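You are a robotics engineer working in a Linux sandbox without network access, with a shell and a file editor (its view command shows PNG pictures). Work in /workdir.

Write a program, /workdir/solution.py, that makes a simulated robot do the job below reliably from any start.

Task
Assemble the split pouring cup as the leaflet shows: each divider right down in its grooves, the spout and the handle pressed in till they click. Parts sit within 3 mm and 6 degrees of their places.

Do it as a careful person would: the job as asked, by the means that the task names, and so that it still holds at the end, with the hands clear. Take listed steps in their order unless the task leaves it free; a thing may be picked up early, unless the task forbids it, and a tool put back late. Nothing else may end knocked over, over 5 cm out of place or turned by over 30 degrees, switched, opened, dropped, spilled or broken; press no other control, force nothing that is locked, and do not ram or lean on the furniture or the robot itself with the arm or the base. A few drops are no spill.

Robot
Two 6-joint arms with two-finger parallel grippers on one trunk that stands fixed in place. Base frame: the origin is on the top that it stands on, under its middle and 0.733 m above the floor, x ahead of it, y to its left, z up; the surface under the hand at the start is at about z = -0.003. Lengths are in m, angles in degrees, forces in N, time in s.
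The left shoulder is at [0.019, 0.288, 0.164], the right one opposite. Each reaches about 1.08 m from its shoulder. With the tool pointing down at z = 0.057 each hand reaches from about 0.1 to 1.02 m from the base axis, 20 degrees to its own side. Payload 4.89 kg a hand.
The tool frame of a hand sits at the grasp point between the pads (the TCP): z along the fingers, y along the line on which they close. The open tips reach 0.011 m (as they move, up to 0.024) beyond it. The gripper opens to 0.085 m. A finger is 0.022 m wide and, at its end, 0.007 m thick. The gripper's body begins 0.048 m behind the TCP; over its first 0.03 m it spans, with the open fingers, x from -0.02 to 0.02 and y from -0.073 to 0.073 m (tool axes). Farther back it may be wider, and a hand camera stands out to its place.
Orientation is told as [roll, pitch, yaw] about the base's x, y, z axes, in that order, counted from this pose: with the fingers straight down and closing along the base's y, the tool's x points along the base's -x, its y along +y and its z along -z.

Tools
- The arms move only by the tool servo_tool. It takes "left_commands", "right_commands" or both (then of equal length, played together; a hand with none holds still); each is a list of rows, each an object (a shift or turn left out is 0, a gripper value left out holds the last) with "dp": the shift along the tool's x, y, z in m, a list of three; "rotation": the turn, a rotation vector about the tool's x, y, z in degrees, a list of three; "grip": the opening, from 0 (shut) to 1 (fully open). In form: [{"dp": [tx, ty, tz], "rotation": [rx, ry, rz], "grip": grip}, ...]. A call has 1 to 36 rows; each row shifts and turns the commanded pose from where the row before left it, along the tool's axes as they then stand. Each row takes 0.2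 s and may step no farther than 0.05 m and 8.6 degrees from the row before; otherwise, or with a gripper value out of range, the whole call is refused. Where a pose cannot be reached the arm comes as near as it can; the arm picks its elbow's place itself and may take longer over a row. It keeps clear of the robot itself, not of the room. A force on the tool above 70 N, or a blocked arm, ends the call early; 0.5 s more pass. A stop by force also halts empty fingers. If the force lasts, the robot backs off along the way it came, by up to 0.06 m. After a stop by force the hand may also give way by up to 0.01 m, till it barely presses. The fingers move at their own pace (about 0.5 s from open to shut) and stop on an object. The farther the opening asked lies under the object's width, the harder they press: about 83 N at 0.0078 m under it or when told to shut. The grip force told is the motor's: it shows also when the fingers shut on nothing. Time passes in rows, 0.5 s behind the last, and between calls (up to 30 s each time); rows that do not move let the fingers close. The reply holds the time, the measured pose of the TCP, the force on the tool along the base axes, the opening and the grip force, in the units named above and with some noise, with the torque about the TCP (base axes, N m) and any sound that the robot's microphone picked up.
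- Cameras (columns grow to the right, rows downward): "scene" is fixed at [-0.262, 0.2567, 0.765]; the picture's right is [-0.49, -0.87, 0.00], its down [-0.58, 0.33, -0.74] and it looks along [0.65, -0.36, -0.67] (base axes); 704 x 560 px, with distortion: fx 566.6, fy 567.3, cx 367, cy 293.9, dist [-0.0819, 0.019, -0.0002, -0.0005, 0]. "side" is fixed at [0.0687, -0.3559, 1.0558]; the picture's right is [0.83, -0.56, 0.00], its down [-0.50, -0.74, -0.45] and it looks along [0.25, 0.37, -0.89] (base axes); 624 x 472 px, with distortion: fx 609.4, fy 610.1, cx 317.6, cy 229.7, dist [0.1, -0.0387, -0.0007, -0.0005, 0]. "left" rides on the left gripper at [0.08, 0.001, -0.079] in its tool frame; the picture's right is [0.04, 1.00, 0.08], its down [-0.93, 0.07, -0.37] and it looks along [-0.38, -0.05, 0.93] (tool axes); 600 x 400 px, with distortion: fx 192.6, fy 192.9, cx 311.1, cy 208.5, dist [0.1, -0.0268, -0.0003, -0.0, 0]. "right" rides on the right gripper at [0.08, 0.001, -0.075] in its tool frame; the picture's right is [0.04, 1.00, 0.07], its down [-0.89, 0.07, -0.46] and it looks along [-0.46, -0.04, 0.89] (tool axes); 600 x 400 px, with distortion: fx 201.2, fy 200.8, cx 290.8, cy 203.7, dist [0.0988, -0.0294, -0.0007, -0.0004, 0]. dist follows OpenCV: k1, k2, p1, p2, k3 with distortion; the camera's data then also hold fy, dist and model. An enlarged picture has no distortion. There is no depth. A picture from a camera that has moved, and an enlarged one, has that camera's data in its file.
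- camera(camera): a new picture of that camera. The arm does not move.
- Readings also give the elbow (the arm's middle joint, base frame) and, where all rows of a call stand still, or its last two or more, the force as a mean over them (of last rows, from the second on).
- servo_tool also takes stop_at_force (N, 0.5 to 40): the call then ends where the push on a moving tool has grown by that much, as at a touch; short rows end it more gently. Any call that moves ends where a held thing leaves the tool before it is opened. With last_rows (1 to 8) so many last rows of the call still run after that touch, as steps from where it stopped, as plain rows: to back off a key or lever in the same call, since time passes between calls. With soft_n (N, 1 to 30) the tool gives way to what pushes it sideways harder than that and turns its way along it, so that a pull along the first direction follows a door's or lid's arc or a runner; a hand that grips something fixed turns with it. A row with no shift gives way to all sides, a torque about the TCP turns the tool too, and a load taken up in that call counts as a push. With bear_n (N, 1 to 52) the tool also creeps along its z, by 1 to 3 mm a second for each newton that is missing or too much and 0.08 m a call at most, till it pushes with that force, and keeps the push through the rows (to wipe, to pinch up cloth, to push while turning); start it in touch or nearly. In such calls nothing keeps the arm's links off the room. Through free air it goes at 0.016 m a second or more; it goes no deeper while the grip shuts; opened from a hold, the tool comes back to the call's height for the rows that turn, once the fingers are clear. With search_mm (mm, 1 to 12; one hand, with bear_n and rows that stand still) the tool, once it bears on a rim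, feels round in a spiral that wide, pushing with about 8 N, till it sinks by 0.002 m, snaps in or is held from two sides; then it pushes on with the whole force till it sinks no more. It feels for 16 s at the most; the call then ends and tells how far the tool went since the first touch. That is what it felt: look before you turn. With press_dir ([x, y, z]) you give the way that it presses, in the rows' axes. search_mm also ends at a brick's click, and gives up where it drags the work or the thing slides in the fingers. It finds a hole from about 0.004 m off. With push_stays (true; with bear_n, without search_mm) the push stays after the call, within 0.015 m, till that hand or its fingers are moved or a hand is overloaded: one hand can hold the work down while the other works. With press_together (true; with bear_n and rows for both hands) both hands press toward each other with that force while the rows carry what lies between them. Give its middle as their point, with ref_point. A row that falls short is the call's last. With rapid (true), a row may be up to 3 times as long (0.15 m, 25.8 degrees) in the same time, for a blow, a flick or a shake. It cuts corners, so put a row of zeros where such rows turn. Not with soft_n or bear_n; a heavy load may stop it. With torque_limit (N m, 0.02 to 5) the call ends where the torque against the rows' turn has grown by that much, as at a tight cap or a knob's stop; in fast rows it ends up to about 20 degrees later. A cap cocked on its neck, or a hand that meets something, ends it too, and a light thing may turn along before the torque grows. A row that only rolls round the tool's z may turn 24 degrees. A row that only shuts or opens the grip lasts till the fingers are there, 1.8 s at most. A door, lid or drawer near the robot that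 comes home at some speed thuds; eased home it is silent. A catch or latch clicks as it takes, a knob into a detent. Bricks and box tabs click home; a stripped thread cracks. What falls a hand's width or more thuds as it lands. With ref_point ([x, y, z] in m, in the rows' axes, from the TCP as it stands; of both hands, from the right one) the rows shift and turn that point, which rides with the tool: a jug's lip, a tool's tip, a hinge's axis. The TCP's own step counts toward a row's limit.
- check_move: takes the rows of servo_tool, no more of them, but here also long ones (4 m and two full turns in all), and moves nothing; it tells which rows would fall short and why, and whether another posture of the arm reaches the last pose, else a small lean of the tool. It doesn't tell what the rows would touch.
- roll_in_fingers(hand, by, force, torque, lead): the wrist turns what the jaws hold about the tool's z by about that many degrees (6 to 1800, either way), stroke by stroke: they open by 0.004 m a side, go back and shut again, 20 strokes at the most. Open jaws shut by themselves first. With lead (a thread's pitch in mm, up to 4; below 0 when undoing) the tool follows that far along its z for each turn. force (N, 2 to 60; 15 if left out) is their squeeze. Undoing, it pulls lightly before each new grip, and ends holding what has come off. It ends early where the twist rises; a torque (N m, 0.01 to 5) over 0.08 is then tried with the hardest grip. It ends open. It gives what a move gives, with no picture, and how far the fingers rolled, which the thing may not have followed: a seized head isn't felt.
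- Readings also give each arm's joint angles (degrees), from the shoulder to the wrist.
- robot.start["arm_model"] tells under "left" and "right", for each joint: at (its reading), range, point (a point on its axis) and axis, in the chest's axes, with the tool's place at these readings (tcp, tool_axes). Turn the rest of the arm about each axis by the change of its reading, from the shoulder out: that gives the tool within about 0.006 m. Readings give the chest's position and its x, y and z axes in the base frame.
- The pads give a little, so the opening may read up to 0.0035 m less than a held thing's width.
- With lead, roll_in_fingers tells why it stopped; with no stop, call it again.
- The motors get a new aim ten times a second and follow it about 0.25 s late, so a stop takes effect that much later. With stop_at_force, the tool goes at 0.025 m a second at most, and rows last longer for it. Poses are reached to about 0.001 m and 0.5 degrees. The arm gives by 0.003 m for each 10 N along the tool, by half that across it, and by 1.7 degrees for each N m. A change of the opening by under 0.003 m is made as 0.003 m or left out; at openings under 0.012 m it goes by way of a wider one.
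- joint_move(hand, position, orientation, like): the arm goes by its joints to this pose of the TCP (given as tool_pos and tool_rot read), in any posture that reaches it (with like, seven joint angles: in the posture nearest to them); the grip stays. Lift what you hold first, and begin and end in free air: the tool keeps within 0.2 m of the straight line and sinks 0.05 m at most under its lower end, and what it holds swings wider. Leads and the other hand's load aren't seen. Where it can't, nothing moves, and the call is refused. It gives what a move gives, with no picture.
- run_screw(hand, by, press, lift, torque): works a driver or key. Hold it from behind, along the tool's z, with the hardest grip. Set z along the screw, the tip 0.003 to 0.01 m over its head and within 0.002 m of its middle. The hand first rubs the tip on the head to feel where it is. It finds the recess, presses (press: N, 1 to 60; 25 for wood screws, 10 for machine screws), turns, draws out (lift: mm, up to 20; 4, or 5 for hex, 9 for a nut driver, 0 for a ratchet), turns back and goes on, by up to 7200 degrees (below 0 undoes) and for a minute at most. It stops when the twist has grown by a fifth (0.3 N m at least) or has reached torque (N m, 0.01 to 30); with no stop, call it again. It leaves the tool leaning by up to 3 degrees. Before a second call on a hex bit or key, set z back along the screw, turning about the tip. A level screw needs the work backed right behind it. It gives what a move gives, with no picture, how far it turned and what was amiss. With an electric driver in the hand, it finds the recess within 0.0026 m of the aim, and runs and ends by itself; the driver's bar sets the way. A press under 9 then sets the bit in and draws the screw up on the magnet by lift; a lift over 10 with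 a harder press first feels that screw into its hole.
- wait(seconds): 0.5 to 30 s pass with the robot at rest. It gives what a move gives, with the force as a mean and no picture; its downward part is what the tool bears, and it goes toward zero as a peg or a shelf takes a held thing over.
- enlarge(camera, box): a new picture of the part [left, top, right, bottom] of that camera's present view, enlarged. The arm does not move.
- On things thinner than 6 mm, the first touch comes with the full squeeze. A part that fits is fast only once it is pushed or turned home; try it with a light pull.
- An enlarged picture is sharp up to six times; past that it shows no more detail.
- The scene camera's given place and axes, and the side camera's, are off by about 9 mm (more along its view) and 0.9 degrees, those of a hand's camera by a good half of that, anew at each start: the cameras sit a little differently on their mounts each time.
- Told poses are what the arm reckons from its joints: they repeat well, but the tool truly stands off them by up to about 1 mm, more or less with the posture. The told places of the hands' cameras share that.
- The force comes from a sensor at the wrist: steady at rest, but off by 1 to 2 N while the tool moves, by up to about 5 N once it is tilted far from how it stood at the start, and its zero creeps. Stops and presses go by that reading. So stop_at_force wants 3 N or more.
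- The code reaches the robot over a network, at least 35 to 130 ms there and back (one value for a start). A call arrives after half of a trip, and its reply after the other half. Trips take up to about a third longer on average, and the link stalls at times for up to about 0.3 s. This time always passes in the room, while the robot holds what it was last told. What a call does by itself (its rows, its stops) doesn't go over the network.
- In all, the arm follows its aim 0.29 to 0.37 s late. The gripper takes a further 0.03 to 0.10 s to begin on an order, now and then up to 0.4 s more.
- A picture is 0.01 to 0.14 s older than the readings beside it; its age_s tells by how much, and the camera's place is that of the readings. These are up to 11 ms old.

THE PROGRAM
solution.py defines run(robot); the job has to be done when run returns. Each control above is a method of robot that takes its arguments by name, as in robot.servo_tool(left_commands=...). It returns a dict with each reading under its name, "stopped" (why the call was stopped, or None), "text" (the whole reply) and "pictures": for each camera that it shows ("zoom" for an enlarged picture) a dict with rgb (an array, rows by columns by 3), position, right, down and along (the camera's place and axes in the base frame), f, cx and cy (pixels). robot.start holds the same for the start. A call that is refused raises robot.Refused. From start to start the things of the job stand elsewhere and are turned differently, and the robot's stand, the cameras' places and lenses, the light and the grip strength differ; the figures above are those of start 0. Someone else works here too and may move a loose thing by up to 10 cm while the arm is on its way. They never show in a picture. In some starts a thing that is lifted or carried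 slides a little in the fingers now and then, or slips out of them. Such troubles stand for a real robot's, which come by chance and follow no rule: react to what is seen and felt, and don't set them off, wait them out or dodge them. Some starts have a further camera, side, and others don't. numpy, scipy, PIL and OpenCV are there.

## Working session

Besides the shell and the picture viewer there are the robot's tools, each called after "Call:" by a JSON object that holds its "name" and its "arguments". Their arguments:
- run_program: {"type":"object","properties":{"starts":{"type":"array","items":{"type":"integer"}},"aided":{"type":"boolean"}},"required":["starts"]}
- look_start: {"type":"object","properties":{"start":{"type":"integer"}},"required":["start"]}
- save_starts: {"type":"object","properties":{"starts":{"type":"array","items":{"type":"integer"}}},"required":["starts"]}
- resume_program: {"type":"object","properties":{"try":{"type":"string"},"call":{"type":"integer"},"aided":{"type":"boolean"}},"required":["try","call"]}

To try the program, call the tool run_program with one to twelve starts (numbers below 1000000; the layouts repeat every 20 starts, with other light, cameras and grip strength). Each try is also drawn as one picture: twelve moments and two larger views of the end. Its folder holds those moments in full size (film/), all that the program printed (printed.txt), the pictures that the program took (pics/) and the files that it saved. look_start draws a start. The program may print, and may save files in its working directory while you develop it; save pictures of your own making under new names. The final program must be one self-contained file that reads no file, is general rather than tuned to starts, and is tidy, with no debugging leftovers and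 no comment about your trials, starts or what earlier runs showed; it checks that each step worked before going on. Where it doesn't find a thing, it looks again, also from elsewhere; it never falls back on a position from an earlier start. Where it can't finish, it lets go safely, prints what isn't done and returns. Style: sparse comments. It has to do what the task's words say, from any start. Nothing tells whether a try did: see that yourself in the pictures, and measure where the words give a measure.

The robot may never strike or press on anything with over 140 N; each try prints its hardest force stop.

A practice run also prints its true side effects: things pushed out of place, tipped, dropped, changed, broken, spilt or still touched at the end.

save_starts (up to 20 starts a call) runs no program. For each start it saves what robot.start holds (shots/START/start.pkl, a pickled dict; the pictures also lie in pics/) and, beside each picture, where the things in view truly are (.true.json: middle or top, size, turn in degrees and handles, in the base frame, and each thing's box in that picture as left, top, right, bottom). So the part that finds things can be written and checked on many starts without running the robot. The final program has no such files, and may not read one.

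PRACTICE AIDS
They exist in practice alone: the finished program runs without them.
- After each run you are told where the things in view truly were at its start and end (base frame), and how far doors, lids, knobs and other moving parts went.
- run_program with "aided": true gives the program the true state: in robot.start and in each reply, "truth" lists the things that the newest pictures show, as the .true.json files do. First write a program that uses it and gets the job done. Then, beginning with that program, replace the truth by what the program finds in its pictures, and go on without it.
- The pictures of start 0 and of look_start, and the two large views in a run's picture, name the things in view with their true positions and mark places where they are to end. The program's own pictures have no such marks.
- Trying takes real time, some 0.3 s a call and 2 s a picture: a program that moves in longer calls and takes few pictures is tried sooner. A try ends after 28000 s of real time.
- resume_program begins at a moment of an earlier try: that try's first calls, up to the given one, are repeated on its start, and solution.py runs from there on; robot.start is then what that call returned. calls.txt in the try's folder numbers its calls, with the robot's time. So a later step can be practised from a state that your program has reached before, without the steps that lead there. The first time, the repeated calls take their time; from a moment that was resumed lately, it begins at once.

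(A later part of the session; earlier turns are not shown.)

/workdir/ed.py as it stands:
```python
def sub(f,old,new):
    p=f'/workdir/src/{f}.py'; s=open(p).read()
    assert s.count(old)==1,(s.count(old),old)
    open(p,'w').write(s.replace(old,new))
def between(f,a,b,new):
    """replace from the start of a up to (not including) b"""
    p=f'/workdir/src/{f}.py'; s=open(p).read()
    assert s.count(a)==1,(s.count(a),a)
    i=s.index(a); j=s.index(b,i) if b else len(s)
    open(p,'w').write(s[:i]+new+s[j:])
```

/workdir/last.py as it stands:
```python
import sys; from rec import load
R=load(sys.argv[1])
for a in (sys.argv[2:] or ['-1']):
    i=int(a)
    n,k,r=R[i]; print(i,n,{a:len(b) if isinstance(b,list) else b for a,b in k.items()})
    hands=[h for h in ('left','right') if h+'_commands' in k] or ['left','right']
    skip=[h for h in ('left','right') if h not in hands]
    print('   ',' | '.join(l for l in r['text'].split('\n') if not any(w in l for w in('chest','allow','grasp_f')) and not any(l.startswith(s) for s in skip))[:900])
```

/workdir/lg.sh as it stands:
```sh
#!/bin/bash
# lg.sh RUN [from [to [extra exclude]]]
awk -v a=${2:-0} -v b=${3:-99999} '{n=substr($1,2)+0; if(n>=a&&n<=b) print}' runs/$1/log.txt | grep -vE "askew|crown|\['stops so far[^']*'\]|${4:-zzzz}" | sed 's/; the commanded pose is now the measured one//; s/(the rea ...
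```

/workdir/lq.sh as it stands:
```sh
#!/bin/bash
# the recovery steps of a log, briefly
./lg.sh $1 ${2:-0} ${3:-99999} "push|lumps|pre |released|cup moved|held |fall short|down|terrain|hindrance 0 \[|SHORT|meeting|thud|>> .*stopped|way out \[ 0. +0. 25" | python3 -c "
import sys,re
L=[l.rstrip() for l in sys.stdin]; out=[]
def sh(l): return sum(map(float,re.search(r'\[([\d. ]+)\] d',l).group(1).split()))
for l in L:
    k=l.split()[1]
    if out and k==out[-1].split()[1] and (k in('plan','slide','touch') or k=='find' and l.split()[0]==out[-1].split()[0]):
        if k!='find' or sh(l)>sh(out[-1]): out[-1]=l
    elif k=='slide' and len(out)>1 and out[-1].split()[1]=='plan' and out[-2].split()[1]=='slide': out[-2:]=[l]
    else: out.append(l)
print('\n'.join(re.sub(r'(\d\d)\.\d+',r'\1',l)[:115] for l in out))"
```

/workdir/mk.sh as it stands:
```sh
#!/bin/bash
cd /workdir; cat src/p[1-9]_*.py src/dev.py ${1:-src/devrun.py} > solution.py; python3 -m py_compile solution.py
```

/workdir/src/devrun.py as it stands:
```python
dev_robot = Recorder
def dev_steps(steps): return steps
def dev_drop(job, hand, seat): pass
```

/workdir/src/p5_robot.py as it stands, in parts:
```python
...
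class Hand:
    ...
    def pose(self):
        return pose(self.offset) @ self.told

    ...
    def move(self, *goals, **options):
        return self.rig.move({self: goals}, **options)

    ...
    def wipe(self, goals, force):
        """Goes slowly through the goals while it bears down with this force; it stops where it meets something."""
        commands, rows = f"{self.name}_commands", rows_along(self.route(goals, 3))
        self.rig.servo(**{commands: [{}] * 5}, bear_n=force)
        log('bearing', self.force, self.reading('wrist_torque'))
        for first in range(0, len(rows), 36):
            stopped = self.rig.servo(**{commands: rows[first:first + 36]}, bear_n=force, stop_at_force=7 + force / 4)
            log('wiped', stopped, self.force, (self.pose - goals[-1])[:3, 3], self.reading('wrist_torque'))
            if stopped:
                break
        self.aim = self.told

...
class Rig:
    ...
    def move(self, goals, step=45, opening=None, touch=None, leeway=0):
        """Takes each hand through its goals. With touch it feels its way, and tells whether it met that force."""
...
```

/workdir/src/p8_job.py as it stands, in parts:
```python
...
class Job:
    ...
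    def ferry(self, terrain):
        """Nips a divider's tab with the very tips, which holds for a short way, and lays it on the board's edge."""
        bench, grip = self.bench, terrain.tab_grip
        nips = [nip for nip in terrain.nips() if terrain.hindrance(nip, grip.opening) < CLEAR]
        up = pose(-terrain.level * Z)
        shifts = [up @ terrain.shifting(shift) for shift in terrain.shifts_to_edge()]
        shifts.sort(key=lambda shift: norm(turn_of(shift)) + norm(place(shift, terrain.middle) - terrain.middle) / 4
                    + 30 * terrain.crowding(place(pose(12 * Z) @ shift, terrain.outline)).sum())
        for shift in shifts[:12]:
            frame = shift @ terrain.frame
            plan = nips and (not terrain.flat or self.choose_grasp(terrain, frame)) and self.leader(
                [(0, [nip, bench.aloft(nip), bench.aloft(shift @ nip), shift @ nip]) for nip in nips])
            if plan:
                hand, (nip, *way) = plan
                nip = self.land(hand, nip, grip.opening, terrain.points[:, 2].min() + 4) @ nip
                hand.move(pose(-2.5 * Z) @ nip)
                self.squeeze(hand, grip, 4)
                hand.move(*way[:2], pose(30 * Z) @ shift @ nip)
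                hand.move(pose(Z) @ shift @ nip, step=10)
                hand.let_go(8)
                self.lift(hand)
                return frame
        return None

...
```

```bash
cd /workdir; for s in 7; do echo == $s; ./lq.sh 020_start$s | grep -v "seated"; done; for s in 1 9 15; do echo == $s; ./lq.sh 020_start$s | grep -vE "seated|gripped [a-z]* 2\.|find [a-z]* [a-z]* \[[0-9.]* +[0-9. ]{1,5}\]|slide|touched|cup \["; done
```

```text
== 7
[29] cup [343 -5.13 82] 13 0.974 0.932 10 [0.13 0.07 0.44]
[44] find wide right [0.99 0.83] d [ 0.4 -223 47] r [ 1.1 -0.2 0. ]
[52] gripped right 2.4 2.338 [-0.2 0.2 1. ] 68
[56] TROUBLE test drop at 0.49
[84] find wide right [0.55 0.19] d [94 -1.9 45. ] r [78 70 72]
[86] find wide right [0.91 0.85 1. ] d [97 -8.1 10] r [ 16 -117 117]
[86] plan 249 left False 70 hindrance 9.344 [37 16. 35] [0. 1. 0.] (12, ([-0.31, 17 , 0. ]))
[94] gripped left 70 70 [-0.6 -0.6 5.2] 73
[103] meet wide right [0.88 0.96 0.98] d [ 0. -0. 0.2] r [-0.1 0.1 0.7]
[110] gripped right 2.4 2.338 [1.2 0.5 2.5] 69
[154] find medium left [1. 1.] d [ 0.3 156 48. ] r [ 0.1 -1.9 179]
[162] gripped left 2.4 2.338 [-0.7 -0.1 -0.1] 69
[166] TROUBLE test drop at 0.86
[194] find medium left [0.25 0.16] d [ -1.1 137 32] r [-13. -0.4 -19]
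[196] find medium left [1. 0.97 0.99] d [ -1.5 138. 22] r [ 56 -78 -115]
[196] plan 524 left False 70 hindrance 74 [-32 -10 35] [-0.34 -0.94 0. ] (-115, ([-13, 36, 0. ]))
[205] gripped left 70 70 [-1.9 -0.1 0.6] 73
[214] meet medium right [1. 0.97 0.93] d [ 0.9 -0.6 -0.6] r [1.1 0.1 0.9]
[221] gripped right 2.4 2.338 [1.2 0.8 2.4] 68
[270] find medium right [0.98 0.99] d [ 0.5 -288 47] r [ 1.1 -0.2 0. ]
[277] gripped right 2.4 2.338 [0.5 1. 1. ] 68
[299] find medium right [1. 0.99] d [ 0.9 -288 48. ] r [ 2.1 -0.3 0. ]
[308] gripped right 2.4 2.338 [0.4 0.9 1.1] 69
[312] TROUBLE test drop at 0.91
[340] find medium right [0.85 0. ] d [-102 -101 1.6] r [37 80 27]
[342] find medium right [0.97 1. 1. ] d [-103. -100 1.3] r [ 8.8 122 122]
[342] slide 7.414 [-71 -3.91 8.54] 00000000
[342] plan 221 right False 70 hindrance 0.0 [ 28 -11. 35] [ 0. -1. 0.] (13, ([ 0.25, -0.28, -0. ]))
[343] touch 69 right 0.0 (8.53910233014929, ([0., 0., 0.])) [-104 -109 32] [-173 -96 32]
[349] touched True -6.865 26
[350] bearing [-3.3 -2. 16] [-0.11 0.12 -0.01]
[351] wiped stopped in row 6 (right hand): the force on the tool changed by as much as was asked; the commanded pos
[368] find medium right [0. 0.] d [-117 -104. -8. ] r [-86 48 -98]
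[370] find medium right [0.83 0.96 0.97] d [-107 -99 1.5] r [ 9.2 123 122]
[370] slide 7.414 [-66 -4.38 8.58] 00000000
[370] plan 222 right False 70 hindrance 0.0 [ 28 -11. 35] [ 0. -1. 0.] (13, ([-0.34, -0.03, -0. ]))
[371] touch 78 right 0.0 (8.575314267801076, ([0., 0., 0.])) [-109 -108. 33] [-173 -96 33]
[376] touched True -7.193 26
[377] bearing [-3.6 -2. 19] [-0.17 0.19 0. ]
[378] wiped stopped in row 8 (right hand): the force on the tool changed by as much as was asked; the commanded pos
[395] find medium right [0. 0.] d [-125 -95 -8.3] r [ -18. -160 -78]
[397] find medium right [0.93 0.87 0.99] d [-115 -95 1. ] r [ 9.7 122 123. ]
[397] slide 6.56 [-51 -34 8.89] 000000
[397] plan 253 right False 70 hindrance 0.0 [ 40 -10 35] [ 0.34 -0.94 0. ] (13, ([ 0.23, 20 , 0. ]))
[398] touch 55 right 0.0 (8.893171707438029, ([0., 0., 0.])) [-117 -104 30] [-173 -125 30]
[406] touched True -7.551 52
[407] bearing [-3.1 -1.5 17. ] [-0.16 0.09 0.01]
[408] wiped stopped in row 7 (right hand): the force on the tool changed by as much as was asked; the commanded pos
[425] find medium right [0. 0.] d [-130 -108 0.7] r [49. 77 37]
[427] find medium right [0.98 1. 0.99] d [-124. -100 1.3] r [ 9.9 122 122]
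[427] plan 221 right False 70 hindrance 0.0 [ 28 -11. 35] [ 0. -1. 0.] (13, ([ 0.19, 0.2 , -0. ]))
[428] touch 38 right 94 (103, ([ 0., 0., -0.])) [-117 -62 30] [-173 -48 30]
[434] touched True -8.36 40
[436] gripped right 29 28 [ 2. -1.1 10] 31
[438] TROUBLE stopped in row 4 (right hand): the force on the tool passed its limit at 70 N
[460] find medium right [0.38 0.4 ] d [-184 -96 13] r [51 46. 83]
[462] find medium right [0.97 1. 1. ] d [-175 -89 1.6] r [ 0.3 126 127]
[462] plan 241 right False 70 hindrance 0.0 [28 -6. 35] [ 0. -1. 0.] (13, ([ 0.24, -0.2 , 0. ]))
[469] gripped right 70 70 [0.4 0.3 1.6] 74
[478] meet medium left [0.94 0.98 0.95] d [-0.2 -0.2 0.1] r [ 0.1 -0.2 -2.5]
[485] gripped left 2.4 2.338 [ 0.6 -0.2 2.2] 69
== 1
[56] TROUBLE test drop at 0.90
[86] find wide right [0.91 0.59 0.89] d [-4.6 -1.7 96. ] r [-52. 15 79. ]
[86] plan 154 left True 2.491 hindrance 0.363 [ 0. 0. 77] [ 0. 0. -1.] (-88, ([ 25 , -42, -0. ]))
[156] TROUBLE test drop at 0.45
[186] find medium left [0.64 0.94 0.99] d [ 4.4 83 45] r [ 16 -3.6 -26]
[186] plan 162 right True 2.491 hindrance 0.0 [-39 0. 60 ] [ 0. 0. -1.] (-20, ([16, 0.28, -0. ]))
[246] TROUBLE test drop at 0.35
[276] find medium right [0.94 0.94 0.97] d [ 97 -195 2. ] r [ 42 100 101]
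[276] plan 273 right False 74 hindrance 0.0 [-30 -11. 37] [ 0. -1. 0.] (-83, ([0.24, 0.64, 0. ]))
[277] touch 233 right 150 (105, ([ 0., 0., -0.])) [ 99 -193 33] [ 96 -412 33]
[284] bearing [-2. -1.7 18. ] [0.1 0.13 0. ]
[285] wiped None [-2.2 2.6 17] [ 11 136 -0.8 ] [0.14 0.27 0. ]
[286] wiped None [ 0.5 4.6 20] [13 46 -0.9 ] [ 0.22 -0.12 0. ]
[287] wiped None [ 1. 4.2 17] [ 2.7 0.49 -0.9 ] [ 0.32 -0.21 0.04]
[307] plan 273 right False 74 hindrance 0.0 [-30 -11. 37] [ 0. -1. 0.] (-83, ([ 0.13, -0.11, -0. ]))
[308] touch 103 right 120 (106, ([ 0., 0., -0.])) [ 103 -383 33 ] [ 84 -412 33 ]
[315] bearing [-4.1 0.5 18] [0.11 0.18 0.03]
[316] wiped None [-1. 4. 18] [ 0.83 1.5 -0.8 ] [ 0.22 -0.01 0.03]
[336] find medium right [0.97 1. 1. ] d [ 96 -407 1.7] r [64. 77. 77]
[336] plan 268 right False 74 hindrance 0.0 [-39 -11. 37] [ 0. -1. 0.] (-73, ([0.01, 0.12, 0. ]))
[344] gripped right 74 74 [-0.3 -0.9 0.5] 49
[353] meet medium left [1. 0.99 0.98] d [-0.3 0.3 -0. ] r [-0.4 -0.6 1.1]
== 9
[57] TROUBLE test drop at 0.77
[87] find wide right [0.75 0.92 1. ] d [ -63. -100 1.8] r [ 70 -67 -67]
[87] plan 263 right False 29 hindrance 0.0 [ 0. -12. 85] [ 0. -1. 0.] (10, ([-0.41, 0.08, -0. ]))
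[88] touch 56 right 0.0 (-2.562763949120267, ([0., 0., 0.])) [ -54. -100 33] [-169 -90 33]
[95] bearing [-1.7 -2.5 18] [-0.04 0.04 0.03]
[96] wiped None [ 4.1 -0.1 18] [35 1.85 -0.8 ] [0. 0.12 0.01]
[97] wiped None [ 3.4 0.5 16] [ 1.88 0.55 -0.9 ] [0.1 0.08 0.02]
[117] find wide right [0.83 0.94 1. ] d [-179 -89 1.5] r [ 69 -69 -69. ]
[117] plan 262 right False 29 hindrance 0.0 [ 0. -12. 85] [ 0. -1. 0.] (10, ([-0.08, 0.02, -0. ]))
[126] gripped right 29 29 [ 0.2 -0.1 0.7] 83
[135] meet wide left [0.7 0.82 0.98] d [ 0.2 0.4 -0.2] r [ 0.5 0.2 -0.2]
[204] TROUBLE test drop at 0.53
[235] find medium left [0.96 0.91 1. ] d [-82 105. 2. ] r [-81 -43 43]
[235] plan 273 left False 29 hindrance 0.0 [ 0. 12. 85] [0. 1. 0.] (10, ([-0.2 , 0.37, -0. ]))
[236] touch 113 left 0.0 (34, ([0., 0., 0.])) [-75 99 31. ] [-169 120 31. ]
[243] bearing [-0.5 2.7 17] [0.08 0.06 0. ]
[244] wiped None [ 2.7 -0.1 17] [11 1.24 -0.2 ] [ 0.12 0. -0.02]
[245] wiped None [ 1.9 0.6 17] [ 1.36 -0.06 -0.4 ] [ 0.16 0.02 -0.11]
[265] find medium right [0.93 0.95 1. ] d [-179 120 2.1] r [-69 -68 69. ]
[265] plan 273 left False 29 hindrance 0.0 [ 0. 12. 85] [0. 1. 0.] (9.97275722757621, ([-0.01, 0.45, 0. ]))
[272] gripped left 29 29 [-0.2 -0.4 0.9] 83
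[281] meet medium right [0.99 0.81 1. ] d [ 0.1 0.5 -0.3] r [-0.8 -0.7 -0.1]
[348] TROUBLE test drop at 0.73
[378] find medium right [0.72 0.8 1. ] d [ 22 -104 12] r [ 0.5 -109 -142]
[378] touch 207 right 100 (100, ([ 0., 0., -0.])) [ 90 -104 32. ] [ -9.8 -104 32. ]
[385] bearing [-0.5 -1. 3.2] [0.1 0.03 0.02]
[386] wiped stopped in row 16 (right hand): the force on the tool changed by as much as was asked; the commanded po
[405] find medium right [0.76 0.7 0.99] d [ -9.6 -107 12] r [ -0.3 -110 -141]
[405] touch 158 right 100 (100, ([ 0., 0., -0.])) [ 58 -107 32. ] [ -41 -107 32. ]
[414] bearing [-0.2 -0.7 3.4] [ 0.04 0.08 -0.01]
[415] wiped None [ 2.9 -0.4 4. ] [ 2.37 0.43 -0.1 ] [0.07 0.1 0.02]
[416] wiped None [ 2.5 -0.3 3.6] [-0.43 -0.07 -0.1 ] [0.04 0.09 0.01]
[435] find medium right [0.87 0.99 1. ] d [ -97 -104 1.6] r [-90 0. -0.1]
[435] plan 233 right False 72 hindrance 0.0 [-38 11. 36] [0. 1. 0.] (10, ([-0.16, -0.01, 0. ]))
[436] touch 40 right 0.0 (0.058746765940099976, ([0., 0., 0.])) [ -97 -113 33] [-178 -99 33]
[445] bearing [-1.4 0.5 17. ] [0.03 0.04 0.02]
[446] wiped None [ 3.9 -0.9 18] [ 3.01 0.81 -0.7 ] [ 0.07 0.08 -0.01]
[466] find medium right [0.9 1. 1. ] d [-178 -90 1.8] r [-89 -0.5 0.4]
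[466] plan 232 right False 72 hindrance 0.0 [-38 11. 36] [0. 1. 0.] (11, ([ 0.06, -0.06, -0. ]))
[473] gripped right 71 72 [ 0.1 -0.4 1.4] 87
[482] meet medium left [0.92 0.97 0.95] d [ 0.1 -0.5 0. ] r [ 0.1 0.2 -1.7]
== 15
[46] find wide right [0. 0.07 0.33] d [ 47 -453 142] r [ 85 -101 -33]
[63] TROUBLE test drop at 0.65
[93] find wide right [0. 0.65 0. ] d [ 38 -503 255] r [ 17 65 -165]
[100] find wide right [0.78 0.99 0.87] d [ 7.6 -96 45] r [ 6.2 14 134]
[100] plan 105 left True 2.442 hindrance 2.573 [ 0. 0. 75] [ 0. 0. -1.] (-58, ([-12, 0.13, -0. ]))
[161] TROUBLE test drop at 0.53
[191] find medium right [0.76 0.97 0.99] d [ 79 -104 2. ] r [ 21. 115 116]
[217] plan 231 right False 73 hindrance 0.0 [ 29 -11. 36] [ 0. -1. 0.] (-13, ([ 0.33, -0.13, -0. ]))
[218] touch 52 right 55 (76, ([0., 0., 0.])) [ 93 -66 30] [-181 -20 30]
[228] gripped right 30 30 [-1.8 -2. 10. ] 17
[249] find medium left [0.76 0.9 1. ] d [-183. -61 1.2] r [ 0.8 -127 -127]
[251] plan 231 right False 73 hindrance 0.0 [ 29 -11. 36] [ 0. -1. 0.] (-13, ([ 0.06, -0.21, 0. ]))
[260] gripped right 73 73 [-0.1 -0.3 0. ] 24
[269] meet medium left [0.92 0.98 0.43] d [-0.4 1.2 -0.2] r [ 0.2 -0.1 -1.6]
[328] TROUBLE test drop at 0.83
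[358] find medium left [0.91 0.84 0.87] d [ 7.7 -0. 93] r [ 52 19 -72]
[358] plan 162 left True 2.442 hindrance 0.0 [-32 0. 62] [ 0.77 0. -0.64] (-103, ([23, -2.45, 0. ]))
```

```bash
cd /workdir && python3 last.py 020_start7 434 436 437 438 439| cut -c1-420; ls runs/020_start7/film; ./lg.sh 020_start7 436 445; python3 last.py 020_start15 229 230 | cut -c1-330
```

```text
434 servo_tool {'stop_at_force': 4, 'right_commands': 12}
    time_s: 668.1 | right_tool_pos: [0.2443, -0.0929, 0.0315] | right_tool_rot: [-0.1, 0.1, 94.7] | right_force: [0.2, 0.4, 1.5] | right_wrist_torque: [-0.06, 0.05, -0.01] | right_gripper_width: 0.0413 | right_joint angles: [39.7, 2.4, 0.0, 141.1, 143.5, 90.1, -55.0] | right_elbow: [0.069, -0.4031, 0.5891] | stopped in row 9 (right hand): the force on the tool changed by as much as was asked; the commanded pose now l
436 servo_tool {'right_commands': 3}
    time_s: 671.0 | right_tool_pos: [0.245, -0.0937, 0.0327] | right_tool_rot: [0.0, 0.1, 94.7] | right_force: [2.0, -1.1, 10.8] | right_mean force: [0.05, -0.88, 11.99] | right_wrist_torque: [-0.16, 0.05, -0.01] | right_gripper_width: 0.0293 | right_joint angles: [39.5, 2.1, 0.0, 141.0, 143.1, 90.0, -55.1] | right_elbow: [0.0682, -0.4041, 0.589]
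437 servo_tool {'right_commands': 8}
    time_s: 673.3 | right_tool_pos: [0.1867, -0.0943, 0.0623] | right_tool_rot: [0.2, -0.3, 103.8] | right_force: [0.3, 0.6, 1.0] | right_wrist_torque: [-0.07, 0.04, 0.0] | right_gripper_width: 0.0293 | right_joint angles: [45.9, -6.8, 0.0, 142.8, 135.9, 89.7, -57.9] | right_elbow: [0.0199, -0.4511, 0.586]
438 servo_tool {'right_commands': 4}
    time_s: 675.1 | right_tool_pos: [0.1869, -0.0943, 0.0348] | right_tool_rot: [0.4, -0.1, 103.8] | right_force: [0.1, 0.0, 6.9] | right_wrist_torque: [-0.12, 0.17, -0.01] | right_gripper_width: 0.0233 | right_joint angles: [45.9, -2.0, 0.0, 144.6, 142.3, 89.7, -57.9] | right_elbow: [0.045, -0.426, 0.5888] | stops so far: 1, the hardest at 70 N | stopped in row 4 (right hand): the force on the tool passed its limit 
439 servo_tool {'left_commands': 3}
    time_s: 676.4 | left_tool_pos: [0.4155, 0.3514, 0.584] | left_tool_rot: [-0.2, 0.0, -46.2] | left_force: [0.3, 0.0, -1.0] | left_mean force: [0.03, 0.06, -0.92] | left_wrist_torque: [0.0, 0.0, 0.0] | left_gripper_width: 0.0852 | left_joint angles: [-10.9, -9.6, 0.0, 61.2, 51.4, 89.8, -57.2] | left_elbow: [-0.0079, 0.3999, 0.583] | stops so far: 1, the hardest at 70 N
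00_0s.png
01_38s.png
02_66s.png
03_102s.png
04_140s.png
05_200s.png
06_251s.png
07_349s.png
08_434s.png
09_618s.png
10_727s.png
11_827s.png
[436] gripped right 29.3 28.837 [ 2. -1.1 10.8] 31.7
[438] >> 675.1 ['stopped in row 4 (right hand): the force on the tool passed its limit at 70 N ']
[438] TROUBLE stopped in row 4 (right hand): the force on the tool passed its limit at 70 N 
[439] released 85.2 0.1 [ 0.3 0. -1. ]
[441] released 29.3 0.0 [0.5 0.5 0.8]
229 servo_tool {'right_commands': 13}
    time_s: 339.4 | right_tool_pos: [0.1223, 0.098, 0.0565] | right_tool_rot: [0.0, -0.3, 76.4] | right_force: [-0.4, -0.1, -0.1] | right_wrist_torque: [0.03, -0.04, 0.0] | right_gripper_width: 0.0304 | right_joint angles: [68.2, 16.6, 0.0, 117.6, 134.5, 89.9, -8.2] | right_elbow: [0.099, -0.3047, 0.5711]
230 servo_tool {'right_commands': 4}
    time_s: 340.9 | right_tool_pos: [0.1227, 0.0979, 0.029] | right_tool_rot: [0.0, -0.2, 76.4] | right_force: [-0.7, -1.2, 4.6] | right_wrist_torque: [-0.04, 0.05, -0.01] | right_gripper_width: 0.0304 | right_joint angles: [68.2, 19.7, 0.0, 118.7, 138.7, 89.9, -8.2] | right_elbow: [0.1072, -0.2838, 0.564]
```

```bash
cd /workdir && python3 - <<'EOF'
from ed import *
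sub('p8_job',"""                hand.move(*way[:2], pose(30 * Z) @ shift @ nip)
                hand.move(pose(Z) @ shift @ nip, step=10)
""","""                hand.move(*way[:2], pose(60 * Z) @ shift @ nip)
                hand.move(pose(6 * Z) @ shift @ nip, step=5, touch=6)
""")
sub('p5_robot',"stop_at_force=7 + force / 4","stop_at_force=7 + force / 2")
EOF
./mk.sh
```

```text
(no output)
```

Call:
{"name": "run_program", "arguments": {"starts": [100,101,102,103,104,105,106,107,108,109,110,111]}}

```text
start 100: the program ran to its end; ended at 595 s after 418 calls; force stops 0; side effects: none; picture: runs/021_start100/film.png
truly, at the start (base frame, m): wide divider middle [0.382, -0.267, 0.06], turned -75.0 degrees; medium divider middle [0.285, 0.105, 0.06], turned -75.0 degrees; medium divider middle [0.399, -0.331, 0.06], turned -75.0 degrees; narrow divider middle [0.365, -0.204, 0.06], turned -75.0 degrees; narrow divider middle [0.268, 0.169, 0.06], turned -75.0 degrees; cup spout middle [0.274, -0.264, 0.048], turned -115.0 degrees; cup handle middle [0.16, 0.119, 0.052], turned -150.0 degrees; split cup leaflet middle [0.549, 0.01, 0.129], turned -75.0 degrees; split pouring cup middle [0.325, -0.048, 0.049], turned -165.0 degrees; split cup work board middle [0.297, -0.055, 0.035], turned -75.0 degrees
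truly, at the end (base frame, m): wide divider middle [0.325, -0.048, 0.06], turned 13.0 degrees; medium divider middle [0.34, -0.044, 0.06], turned 13.0 degrees; medium divider middle [0.31, -0.051, 0.06], turned 13.0 degrees; narrow divider middle [0.295, -0.055, 0.06], turned 13.0 degrees; narrow divider middle [0.354, -0.041, 0.06], turned 13.0 degrees; cup spout middle [0.34, -0.116, 0.082], turned -167.0 degrees; cup handle middle [0.16, 0.119, 0.052], turned -150.0 degrees
Stopped: no handle was found. Not in place: handle.

start 101: the program ran to its end; ended at 586 s after 401 calls; force stops 0; side effects: none; picture: runs/021_start101/film.png
truly, at the start (base frame, m): wide divider middle [0.405, -0.253, 0.059], turned -84.0 degrees; medium divider middle [0.36, 0.148, 0.059], turned -84.0 degrees; medium divider middle [0.412, -0.322, 0.059], turned -84.0 degrees; narrow divider middle [0.397, -0.185, 0.059], turned -84.0 degrees; narrow divider middle [0.352, 0.217, 0.059], turned -84.0 degrees; cup spout middle [0.293, -0.234, 0.047], turned -124.0 degrees; cup handle middle [0.233, 0.181, 0.051], turned -159.0 degrees; split cup leaflet middle [0.623, -0.004, 0.125], turned -84.0 degrees; split pouring cup middle [0.378, -0.017, 0.048], turned -174.0 degrees; split cup work board middle [0.349, -0.021, 0.033], turned -84.0 degrees
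truly, at the end (base frame, m): wide divider middle [0.379, -0.018, 0.059], turned 6.0 degrees; medium divider middle [0.362, -0.02, 0.059], turned -174.0 degrees; medium divider middle [0.395, -0.015, 0.059], turned 6.0 degrees; narrow divider middle [0.346, -0.021, 0.059], turned 6.0 degrees; narrow divider middle [0.411, -0.015, 0.059], turned -174.0 degrees; cup spout middle [0.386, -0.09, 0.082], turned -174.0 degrees; cup handle middle [0.371, 0.06, 0.061], turned -174.0 degrees
The cup is assembled.

start 102: the program ran to its end; ended at 569 s after 414 calls; force stops 0; side effects: none; picture: runs/021_start102/film.png
truly, at the start (base frame, m): wide divider middle [0.333, -0.195, 0.059], turned -94.0 degrees; medium divider middle [0.361, 0.211, 0.059], turned -94.0 degrees; medium divider middle [0.328, -0.264, 0.059], turned -94.0 degrees; narrow divider middle [0.338, -0.126, 0.059], turned -94.0 degrees; narrow divider middle [0.366, 0.28, 0.059], turned -94.0 degrees; cup spout middle [0.226, -0.155, 0.047], turned -134.0 degrees; cup handle middle [0.241, 0.267, 0.051], turned -169.0 degrees; split cup leaflet middle [0.592, 0.013, 0.125], turned -94.0 degrees; split pouring cup middle [0.35, 0.044, 0.048], turned 176.0 degrees
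truly, at the end (base frame, m): wide divider middle [0.35, 0.044, 0.059], turned -5.0 degrees; medium divider middle [0.334, 0.046, 0.059], turned 175.0 degrees; medium divider middle [0.367, 0.042, 0.059], turned -5.0 degrees; narrow divider middle [0.318, 0.047, 0.059], turned -5.0 degrees; narrow divider middle [0.383, 0.041, 0.059], turned 175.0 degrees; cup spout middle [0.344, -0.03, 0.083], turned 175.0 degrees; cup handle middle [0.356, 0.122, 0.061], turned 176.0 degrees
The cup is assembled.

start 103: the program ran to its end; ended at 580 s after 443 calls; force stops 0; side effects: none; picture: runs/021_start103/film.png
truly, at the start (base frame, m): wide divider middle [0.367, -0.258, 0.06], turned -94.0 degrees; medium divider middle [0.394, 0.12, 0.06], turned -94.0 degrees; medium divider middle [0.362, -0.323, 0.06], turned -94.0 degrees; narrow divider middle [0.371, -0.193, 0.06], turned -94.0 degrees; narrow divider middle [0.399, 0.185, 0.06], turned -94.0 degrees; cup spout middle [0.261, -0.212, 0.049], turned 46.0 degrees; cup handle middle [0.282, 0.173, 0.053], turned -169.0 degrees; split cup leaflet middle [0.614, -0.052, 0.131], turned -94.0 degrees; split pouring cup middle [0.383, -0.035, 0.05], turned 176.0 degrees; split cup work board middle [0.355, -0.033, 0.036], turned -94.0 degrees
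truly, at the end (base frame, m): wide divider middle [0.384, -0.036, 0.06], turned -5.0 degrees; medium divider middle [0.368, -0.034, 0.06], turned 175.0 degrees; medium divider middle [0.399, -0.037, 0.06], turned -5.0 degrees; narrow divider middle [0.353, -0.033, 0.06], turned -5.0 degrees; narrow divider middle [0.413, -0.039, 0.06], turned 175.0 degrees; cup spout middle [0.378, -0.104, 0.082], turned 175.0 degrees; cup handle middle [0.389, 0.037, 0.062], turned 176.0 degrees
narrow divider: stopped in row 7 (right hand): the held thing left the tool; the commanded pose is now the measured one
The cup is assembled.

start 104: the program ran to its end; ended at 586 s after 416 calls; force stops 0; side effects: none; picture: runs/021_start104/film.png
truly, at the start (base frame, m): wide divider middle [0.352, -0.307, 0.059], turned -98.0 degrees; medium divider middle [0.408, 0.071, 0.059], turned -98.0 degrees; medium divider middle [0.342, -0.371, 0.059], turned -98.0 degrees; narrow divider middle [0.361, -0.242, 0.059], turned -98.0 degrees; narrow divider middle [0.417, 0.135, 0.059], turned -98.0 degrees; cup spout middle [0.255, -0.262, 0.047], turned -138.0 degrees; cup handle middle [0.3, 0.132, 0.051], turned -173.0 degrees; split cup leaflet middle [0.618, -0.108, 0.129], turned -98.0 degrees; split pouring cup middle [0.385, -0.085, 0.048], turned 172.0 degrees; split cup work board middle [0.357, -0.081, 0.034], turned -98.0 degrees
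truly, at the end (base frame, m): wide divider middle [0.386, -0.085, 0.059], turned -9.0 degrees; medium divider middle [0.401, -0.087, 0.059], turned -9.0 degrees; medium divider middle [0.371, -0.082, 0.059], turned -9.0 degrees; narrow divider middle [0.356, -0.08, 0.059], turned -9.0 degrees; narrow divider middle [0.416, -0.09, 0.059], turned 171.0 degrees; cup spout middle [0.374, -0.153, 0.081], turned 170.0 degrees; cup handle middle [0.397, -0.012, 0.061], turned 171.0 degrees
The cup is assembled.

start 105: the program ran to its end; ended at 443 s after 333 calls; force stops 0; side effects: none; picture: runs/021_start105/film.png
truly, at the start (base frame, m): wide divider middle [0.278, -0.19, 0.055], turned -104.0 degrees; medium divider middle [0.373, 0.191, 0.055], turned -104.0 degrees; medium divider middle [0.262, -0.255, 0.055], turned -104.0 degrees; narrow divider middle [0.294, -0.124, 0.055], turned -104.0 degrees; narrow divider middle [0.389, 0.256, 0.055], turned -104.0 degrees; cup spout middle [0.184, -0.134, 0.043], turned -144.0 degrees; cup handle middle [0.268, 0.264, 0.047], turned -179.0 degrees; split cup leaflet middle [0.558, -0.021, 0.123], turned -104.0 degrees; split pouring cup middle [0.334, 0.034, 0.044], turned 166.0 degrees
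truly, at the end (base frame, m): wide divider middle [0.334, 0.034, 0.055], turned 166.0 degrees; medium divider middle [0.318, 0.037, 0.055], turned 166.0 degrees; medium divider middle [0.349, 0.03, 0.055], turned 166.0 degrees; narrow divider middle [0.302, 0.041, 0.055], turned 166.0 degrees; narrow divider middle [0.364, 0.026, 0.055], turned 166.0 degrees; cup spout middle [0.184, -0.134, 0.043], turned -144.0 degrees; cup handle middle [0.268, 0.264, 0.047], turned -179.0 degrees
Stopped: no spout was found. Not in place: spout, handle.

start 106: the program ran to its end; ended at 577 s after 411 calls; force stops 0; side effects: none; picture: runs/021_start106/film.png
truly, at the start (base frame, m): wide divider middle [0.393, -0.271, 0.059], turned -80.0 degrees; medium divider middle [0.321, 0.128, 0.059], turned -80.0 degrees; medium divider middle [0.405, -0.339, 0.059], turned -80.0 degrees; narrow divider middle [0.381, -0.203, 0.059], turned -80.0 degrees; narrow divider middle [0.308, 0.196, 0.059], turned -80.0 degrees; cup spout middle [0.28, -0.259, 0.047], turned -120.0 degrees; cup handle middle [0.191, 0.152, 0.051], turned -155.0 degrees; split cup leaflet middle [0.593, -0.007, 0.125], turned -80.0 degrees; split pouring cup middle [0.35, -0.037, 0.048], turned -170.0 degrees; split cup work board middle [0.321, -0.042, 0.033], turned -80.0 degrees
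truly, at the end (base frame, m): wide divider middle [0.351, -0.036, 0.059], turned 6.0 degrees; medium divider middle [0.367, -0.034, 0.059], turned -174.0 degrees; medium divider middle [0.334, -0.037, 0.059], turned 6.0 degrees; narrow divider middle [0.318, -0.039, 0.059], turned 6.0 degrees; narrow divider middle [0.383, -0.033, 0.059], turned -174.0 degrees; cup spout middle [0.358, -0.109, 0.083], turned -175.0 degrees; cup handle middle [0.342, 0.042, 0.062], turned -174.0 degrees
The cup is assembled.

start 107: the program ran to its end; ended at 556 s after 416 calls; force stops 0; side effects: none; picture: runs/021_start107/film.png
truly, at the start (base frame, m): wide divider middle [0.397, -0.222, 0.057], turned -76.0 degrees; medium divider middle [0.306, 0.147, 0.057], turned -76.0 degrees; medium divider middle [0.413, -0.285, 0.057], turned -76.0 degrees; narrow divider middle [0.382, -0.159, 0.057], turned -76.0 degrees; narrow divider middle [0.291, 0.21, 0.057], turned -76.0 degrees; cup spout middle [0.291, -0.217, 0.045], turned -116.0 degrees; cup handle middle [0.184, 0.162, 0.049], turned -151.0 degrees; split cup leaflet middle [0.57, 0.056, 0.127], turned -77.0 degrees; split pouring cup middle [0.344, -0.005, 0.046], turned -166.0 degrees; split cup work board middle [0.317, -0.012, 0.032], turned -76.0 degrees
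truly, at the end (base frame, m): wide divider middle [0.344, -0.005, 0.057], turned 15.0 degrees; medium divider middle [0.33, -0.009, 0.057], turned -165.0 degrees; medium divider middle [0.359, 0.0, 0.057], turned 15.0 degrees; narrow divider middle [0.315, -0.013, 0.057], turned 15.0 degrees; narrow divider middle [0.374, 0.003, 0.057], turned -165.0 degrees; cup spout middle [0.362, -0.071, 0.079], turned -165.0 degrees; cup handle middle [0.325, 0.066, 0.059], turned -165.0 degrees
The cup is assembled.

start 108: the program ran to its end; ended at 564 s after 421 calls; force stops 0; side effects: none; picture: runs/021_start108/film.png
truly, at the start (base frame, m): wide divider middle [0.385, -0.219, 0.057], turned -92.0 degrees; medium divider middle [0.398, 0.168, 0.057], turned -92.0 degrees; medium divider middle [0.382, -0.286, 0.057], turned -92.0 degrees; narrow divider middle [0.387, -0.153, 0.057], turned -92.0 degrees; narrow divider middle [0.4, 0.234, 0.057], turned -92.0 degrees; cup spout middle [0.28, -0.17, 0.045], turned 45.0 degrees; cup handle middle [0.281, 0.217, 0.049], turned -167.0 degrees; split cup leaflet middle [0.623, 0.001, 0.125], turned -92.0 degrees; split pouring cup middle [0.392, 0.009, 0.046], turned 178.0 degrees; split cup work board middle [0.364, 0.01, 0.032], turned -92.0 degrees
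truly, at the end (base frame, m): wide divider middle [0.393, 0.007, 0.057], turned -2.0 degrees; medium divider middle [0.377, 0.008, 0.057], turned 178.0 degrees; medium divider middle [0.409, 0.007, 0.057], turned -2.0 degrees; narrow divider middle [0.362, 0.009, 0.057], turned -2.0 degrees; narrow divider middle [0.424, 0.006, 0.057], turned 178.0 degrees; cup spout middle [0.39, -0.062, 0.079], turned 177.0 degrees; cup handle middle [0.396, 0.083, 0.059], turned 178.0 degrees
The cup is assembled.

start 109: the program ran to its end; ended at 560 s after 416 calls; force stops 0; side effects: none; picture: runs/021_start109/film.png
truly, at the start (base frame, m): wide divider middle [0.436, -0.218, 0.058], turned -79.0 degrees; medium divider middle [0.365, 0.164, 0.058], turned -79.0 degrees; medium divider middle [0.448, -0.283, 0.058], turned -79.0 degrees; narrow divider middle [0.424, -0.153, 0.058], turned -79.0 degrees; narrow divider middle [0.352, 0.229, 0.058], turned -79.0 degrees; cup spout middle [0.328, -0.207, 0.046], turned -119.0 degrees; cup handle middle [0.24, 0.187, 0.05], turned -154.0 degrees; split cup leaflet middle [0.629, 0.028, 0.127], turned -80.0 degrees
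truly, at the end (base frame, m): wide divider middle [0.395, 0.006, 0.058], turned 11.0 degrees; medium divider middle [0.379, 0.003, 0.058], turned -169.0 degrees; medium divider middle [0.41, 0.009, 0.058], turned 11.0 degrees; narrow divider middle [0.364, 0.001, 0.058], turned 12.0 degrees; narrow divider middle [0.425, 0.013, 0.058], turned -169.0 degrees; cup spout middle [0.408, -0.062, 0.081], turned -170.0 degrees; cup handle middle [0.38, 0.08, 0.06], turned -169.0 degrees
The cup is assembled.

start 110: the program ran to its end; ended at 1503 s after 1013 calls; force stops 0; side effects: none; picture: runs/021_start110/film.png
truly, at the start (base frame, m): wide divider middle [0.407, -0.129, 0.063], turned -86.0 degrees; medium divider middle [0.377, 0.266, 0.063], turned -86.0 degrees; medium divider middle [0.412, -0.197, 0.063], turned -86.0 degrees; narrow divider middle [0.402, -0.062, 0.063], turned -86.0 degrees; narrow divider middle [0.371, 0.333, 0.063], turned -86.0 degrees; cup spout middle [0.299, -0.108, 0.051], turned -126.0 degrees; cup handle middle [0.253, 0.301, 0.055], turned -161.0 degrees; split cup leaflet middle [0.621, 0.119, 0.131], turned -86.0 degrees; split pouring cup middle [0.389, 0.101, 0.052], turned -176.0 degrees; split cup work board middle [0.36, 0.099, 0.038], turned -86.0 degrees
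truly, at the end (base frame, m): wide divider middle [0.39, 0.102, 0.063], turned 8.0 degrees; medium divider middle [0.374, 0.101, 0.063], turned -172.0 degrees; medium divider middle [0.406, 0.106, 0.063], turned 8.0 degrees; narrow divider middle [0.421, 0.107, 0.063], turned -172.0 degrees; narrow divider middle [0.358, 0.098, 0.063], turned -172.0 degrees; cup spout middle [0.305, 0.064, 0.025], turned 104.0 degrees; cup handle middle [0.253, 0.303, 0.055], turned -161.0 degrees
wide divider: stopped in row 6 (right hand): the held thing left the tool; the commanded pose is now the measured one
spout: stopped in row 6 (left hand): the held thing left the tool; the commanded pose is now the measured one
spout: the finger tips didn't land where they should
spout: the finger tips didn't land where they should
Stopped: the spout can't be gripped where it lies. Not in place: spout, handle.

start 111: the program ran to its end; ended at 647 s after 457 calls; force stops 0; side effects: none; picture: runs/021_start111/film.png
truly, at the start (base frame, m): wide divider middle [0.373, -0.259, 0.059], turned -77.0 degrees; medium divider middle [0.287, 0.119, 0.059], turned -77.0 degrees; medium divider middle [0.387, -0.324, 0.059], turned -77.0 degrees; narrow divider middle [0.358, -0.195, 0.059], turned -77.0 degrees; narrow divider middle [0.272, 0.184, 0.059], turned -77.0 degrees; cup spout middle [0.255, -0.245, 0.047], turned 63.0 degrees; cup handle middle [0.162, 0.137, 0.051], turned -152.0 degrees; split cup leaflet middle [0.548, 0.015, 0.128], turned -77.0 degrees; split pouring cup middle [0.322, -0.037, 0.048], turned -167.0 degrees; split cup work board middle [0.295, -0.043, 0.034], turned -77.0 degrees
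truly, at the end (base frame, m): wide divider middle [0.323, -0.038, 0.059], turned 15.0 degrees; medium divider middle [0.307, -0.041, 0.059], turned -165.0 degrees; medium divider middle [0.338, -0.033, 0.059], turned 15.0 degrees; narrow divider middle [0.353, -0.029, 0.059], turned 15.0 degrees; narrow divider middle [0.292, -0.044, 0.059], turned 14.0 degrees; cup spout middle [0.34, -0.105, 0.082], turned -166.0 degrees; cup handle middle [0.162, 0.137, 0.051], turned -152.0 degrees
narrow divider: stopped in row 7 (right hand): the held thing left the tool; the commanded pose is now the measured one
Stopped: no handle was found. Not in place: handle.
```

```bash
cd /workdir; ./lg.sh 021_start100 355 | tail -22; echo; ./lg.sh 021_start105 285 | tail -18; echo;  ./lg.sh 021_start111 395 | tail -22
```

```text
[355] find handle right [0.63 0.54] d [ -26.6 -253.4 2. ] r [ 3. -8.1 179.4]
[357] find handle right [0.09 0.07 0.43] d [ -1.4 -242.4 24.9] r [ 2. 130.8 4.6]
[362] find handle right [0. 0.] d [ 10.1 143.3 -6.4] r [-0. -8.6 -0.1]
[364] find handle right [0.04 0.21 0.55] d [ 5.9 140.5 -6.4] r [-2.9 0.1 -0. ]
[369] find handle right [0. 0.] d [ 3.4 -241.7 -15.4] r [ 113.2 0.1 -138.7]
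[371] find handle right [0.39 0.18 0.3 ] d [ -6.1 -236.9 11. ] r [ 16.7 -87.8 -17.6]
[380] lumps handle [(4419, -119, 210, 44), (65, 54, -24, 13), (57, -103, -188, -2), (44, 35, 150, 1)]
[382] >> None ['right hand would fall short: row 15, 16 (row 15: the arm would meet the other arm; short by 0.018 m and 0.0 degrees; another posture o
[383] >> None ['right hand would fall short: row 16 (row 16: the arm would meet the other arm; short by 0.029 m and 2.0 degrees; no clear posture reac
[384] >> None ['right hand would fall short: row 21, 22, 23 (row 21: the arm would meet the other arm; short by 0.011 m and 0.0 degrees; no clear post
[389] find handle right [0.33 0.53] d [42.4 4. -5. ] r [ 18.7 -40.4 84.6]
[391] find handle right [0.38 0.46 0.14] d [42.2 6.7 0.6] r [ 14.3 -38.3 91.7]
[396] find handle right [0. 0.] d [-112.9 -192. -6.1] r [ 1.9 1.5 -122.3]
[398] find handle right [0. 0. 0.59] d [-102.7 -203.4 -271.1] r [-34.5 63. 40. ]
[403] find handle right [0. 0.32] d [ 34. 149.7 3.5] r [-0.4 -5.9 -2.7]
[405] find handle right [0.34 0.37 0.3 ] d [ 43.3 189.2 -113.5] r [ 2. -88.2 -1.3]
[410] find handle right [0.25 0.4 ] d [ 8.2 -5.5 79.7] r [ 8.4 -25.6 -92.7]
[412] find handle right [0.28 0.28 0.4 ] d [-5.2 3.7 87.4] r [ 2. 139.1 111.6]
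[412] LOST no handle was found
[413] released 85.3 0.1 [-0.1 0.1 0.2]
[415] released 85.3 0.0 [ 0.4 -0.1 0.5]

[290] push 2.5 0.182 [-0.1 0.2 5.6]
[291] push 5.0 0.182 [-2. 1.7 12.9]
[293] released 5.6 0.0 [-0.4 0. 0.6]
[303] cup moved [-0.73 0.54 -0.29] [ 0. 0. -0.38] 0.938
[303] seated narrow right [0.87 0.84] d [-0.1 0.5 0.5] r [ 0.2 -0.5 -0.7]
[303] lumps spout [(11039, -109, -201, 39)]
[305] >> None ['left hand would fall short: row 11 (row 11: the arm would meet the other arm; short by 0.024 m and 6.0 degrees; another posture of the
[306] >> None ['left hand would fall short: row 8 (row 8: the arm would meet the other arm; short by 0.044 m and 5.0 degrees; another posture of the a
[307] >> None ['left hand would fall short: row 13, 14 (row 13: the arm would meet the other arm; short by 0.017 m and 0.0 degrees; no clear posture r
[316] lumps spout [(10994, -109, -201, 39)]
[318] >> None ['left hand would fall short: row 10 (row 10: the arm would meet the other arm; short by 0.028 m and 1.0 degrees; another posture of the
[319] >> None ['left hand would fall short: row 9, 10 (row 9: the arm would meet the other arm; short by 0.03 m and 4.0 degrees; no clear posture reac
[320] >> None ['left hand would fall short: row 23, 24 (row 23: the arm would meet the other arm; short by 0.017 m and 0.0 degrees; no clear posture r
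[325] find spout left [0. 0.] d [ 49.5 1.6 -17.2] r [ 2.5 -84.4 2.2]
[327] find spout left [0. 0. 0.] d [ 1989.2 3577.6 -11319.4] r [-0.4 -0.8 85.2]
[327] LOST no spout was found
[328] released 85.2 0.1 [ 0.2 -0.3 -0.1]
[330] released 85.2 0.1 [-0.2 0.1 -0.3]

[397] find handle right [0.01 0.13] d [ 36.4 -277.2 6.1] r [-0.8 -0.7 -0.2]
[399] find handle right [0.36 0.35 0.13] d [ -3. -276.2 -69.7] r [-126.7 -5.6 123.5]
[405] find handle left [0. 0.] d [ 27.5 176.1 -5. ] r [ 0.2 0.5 -10.8]
[407] find handle left [0.26 0.45 0. ] d [ 31.2 159.3 -71.7] r [-12.3 -90.6 11.8]
[416] lumps handle [(2594, -118, 212, 38), (289, 10, 219, 0), (152, 39, -284, 1), (85, 56, -24, 14), (66, 132, 148, 11)]
[418] >> None ['right hand would fall short: row 15, 16 (row 15: the arm would meet the other arm; short by 0.013 m and 0.0 degrees; another posture o
[419] >> None ['right hand would fall short: row 15, 16 (row 15: the arm would meet the other arm; short by 0.029 m and 2.0 degrees; no clear posture 
[420] >> None ['right hand would fall short: row 21, 22, 23 (row 21: the arm would meet the other arm; short by 0.013 m and 0.0 degrees; no clear post
[426] find handle left [0.2 0.02] d [ 1.7 166. 27.1] r [-10.8 52. 106.3]
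[428] find handle left [0.16 0.31 0. ] d [ 29.5 222.8 -64. ] r [ 97.6 3.1 133.5]
[429] SHORT 4.012
[435] find handle right [0. 0.] d [ 8.7 -310. -31.3] r [-57. -0.6 170.7]
[437] find handle right [0.45 0.21 0.28] d [ -6.4 -273. -75.1] r [ 135.7 1.6 -115.3]
[442] find handle right [0.67 0.15] d [36.1 4.2 14.5] r [ 5.5 -21.4 97.8]
[444] find handle right [0.53 0.3 0.22] d [36.4 0.6 19.1] r [ -0.5 -18.8 97.3]
[449] find handle right [0.48 0.1 ] d [ 4.6 3.3 72.9] r [ 25.5 2.6 -95.1]
[451] find handle right [0.35 0.3 0.34] d [-4.7 1.1 86.5] r [ -1.4 132. 120.2]
[451] LOST no handle was found
[452] released 85.1 0.1 [ 0. -0.1 0.6]
[454] released 85.1 0.0 [ 0. -0.3 0.1]
```

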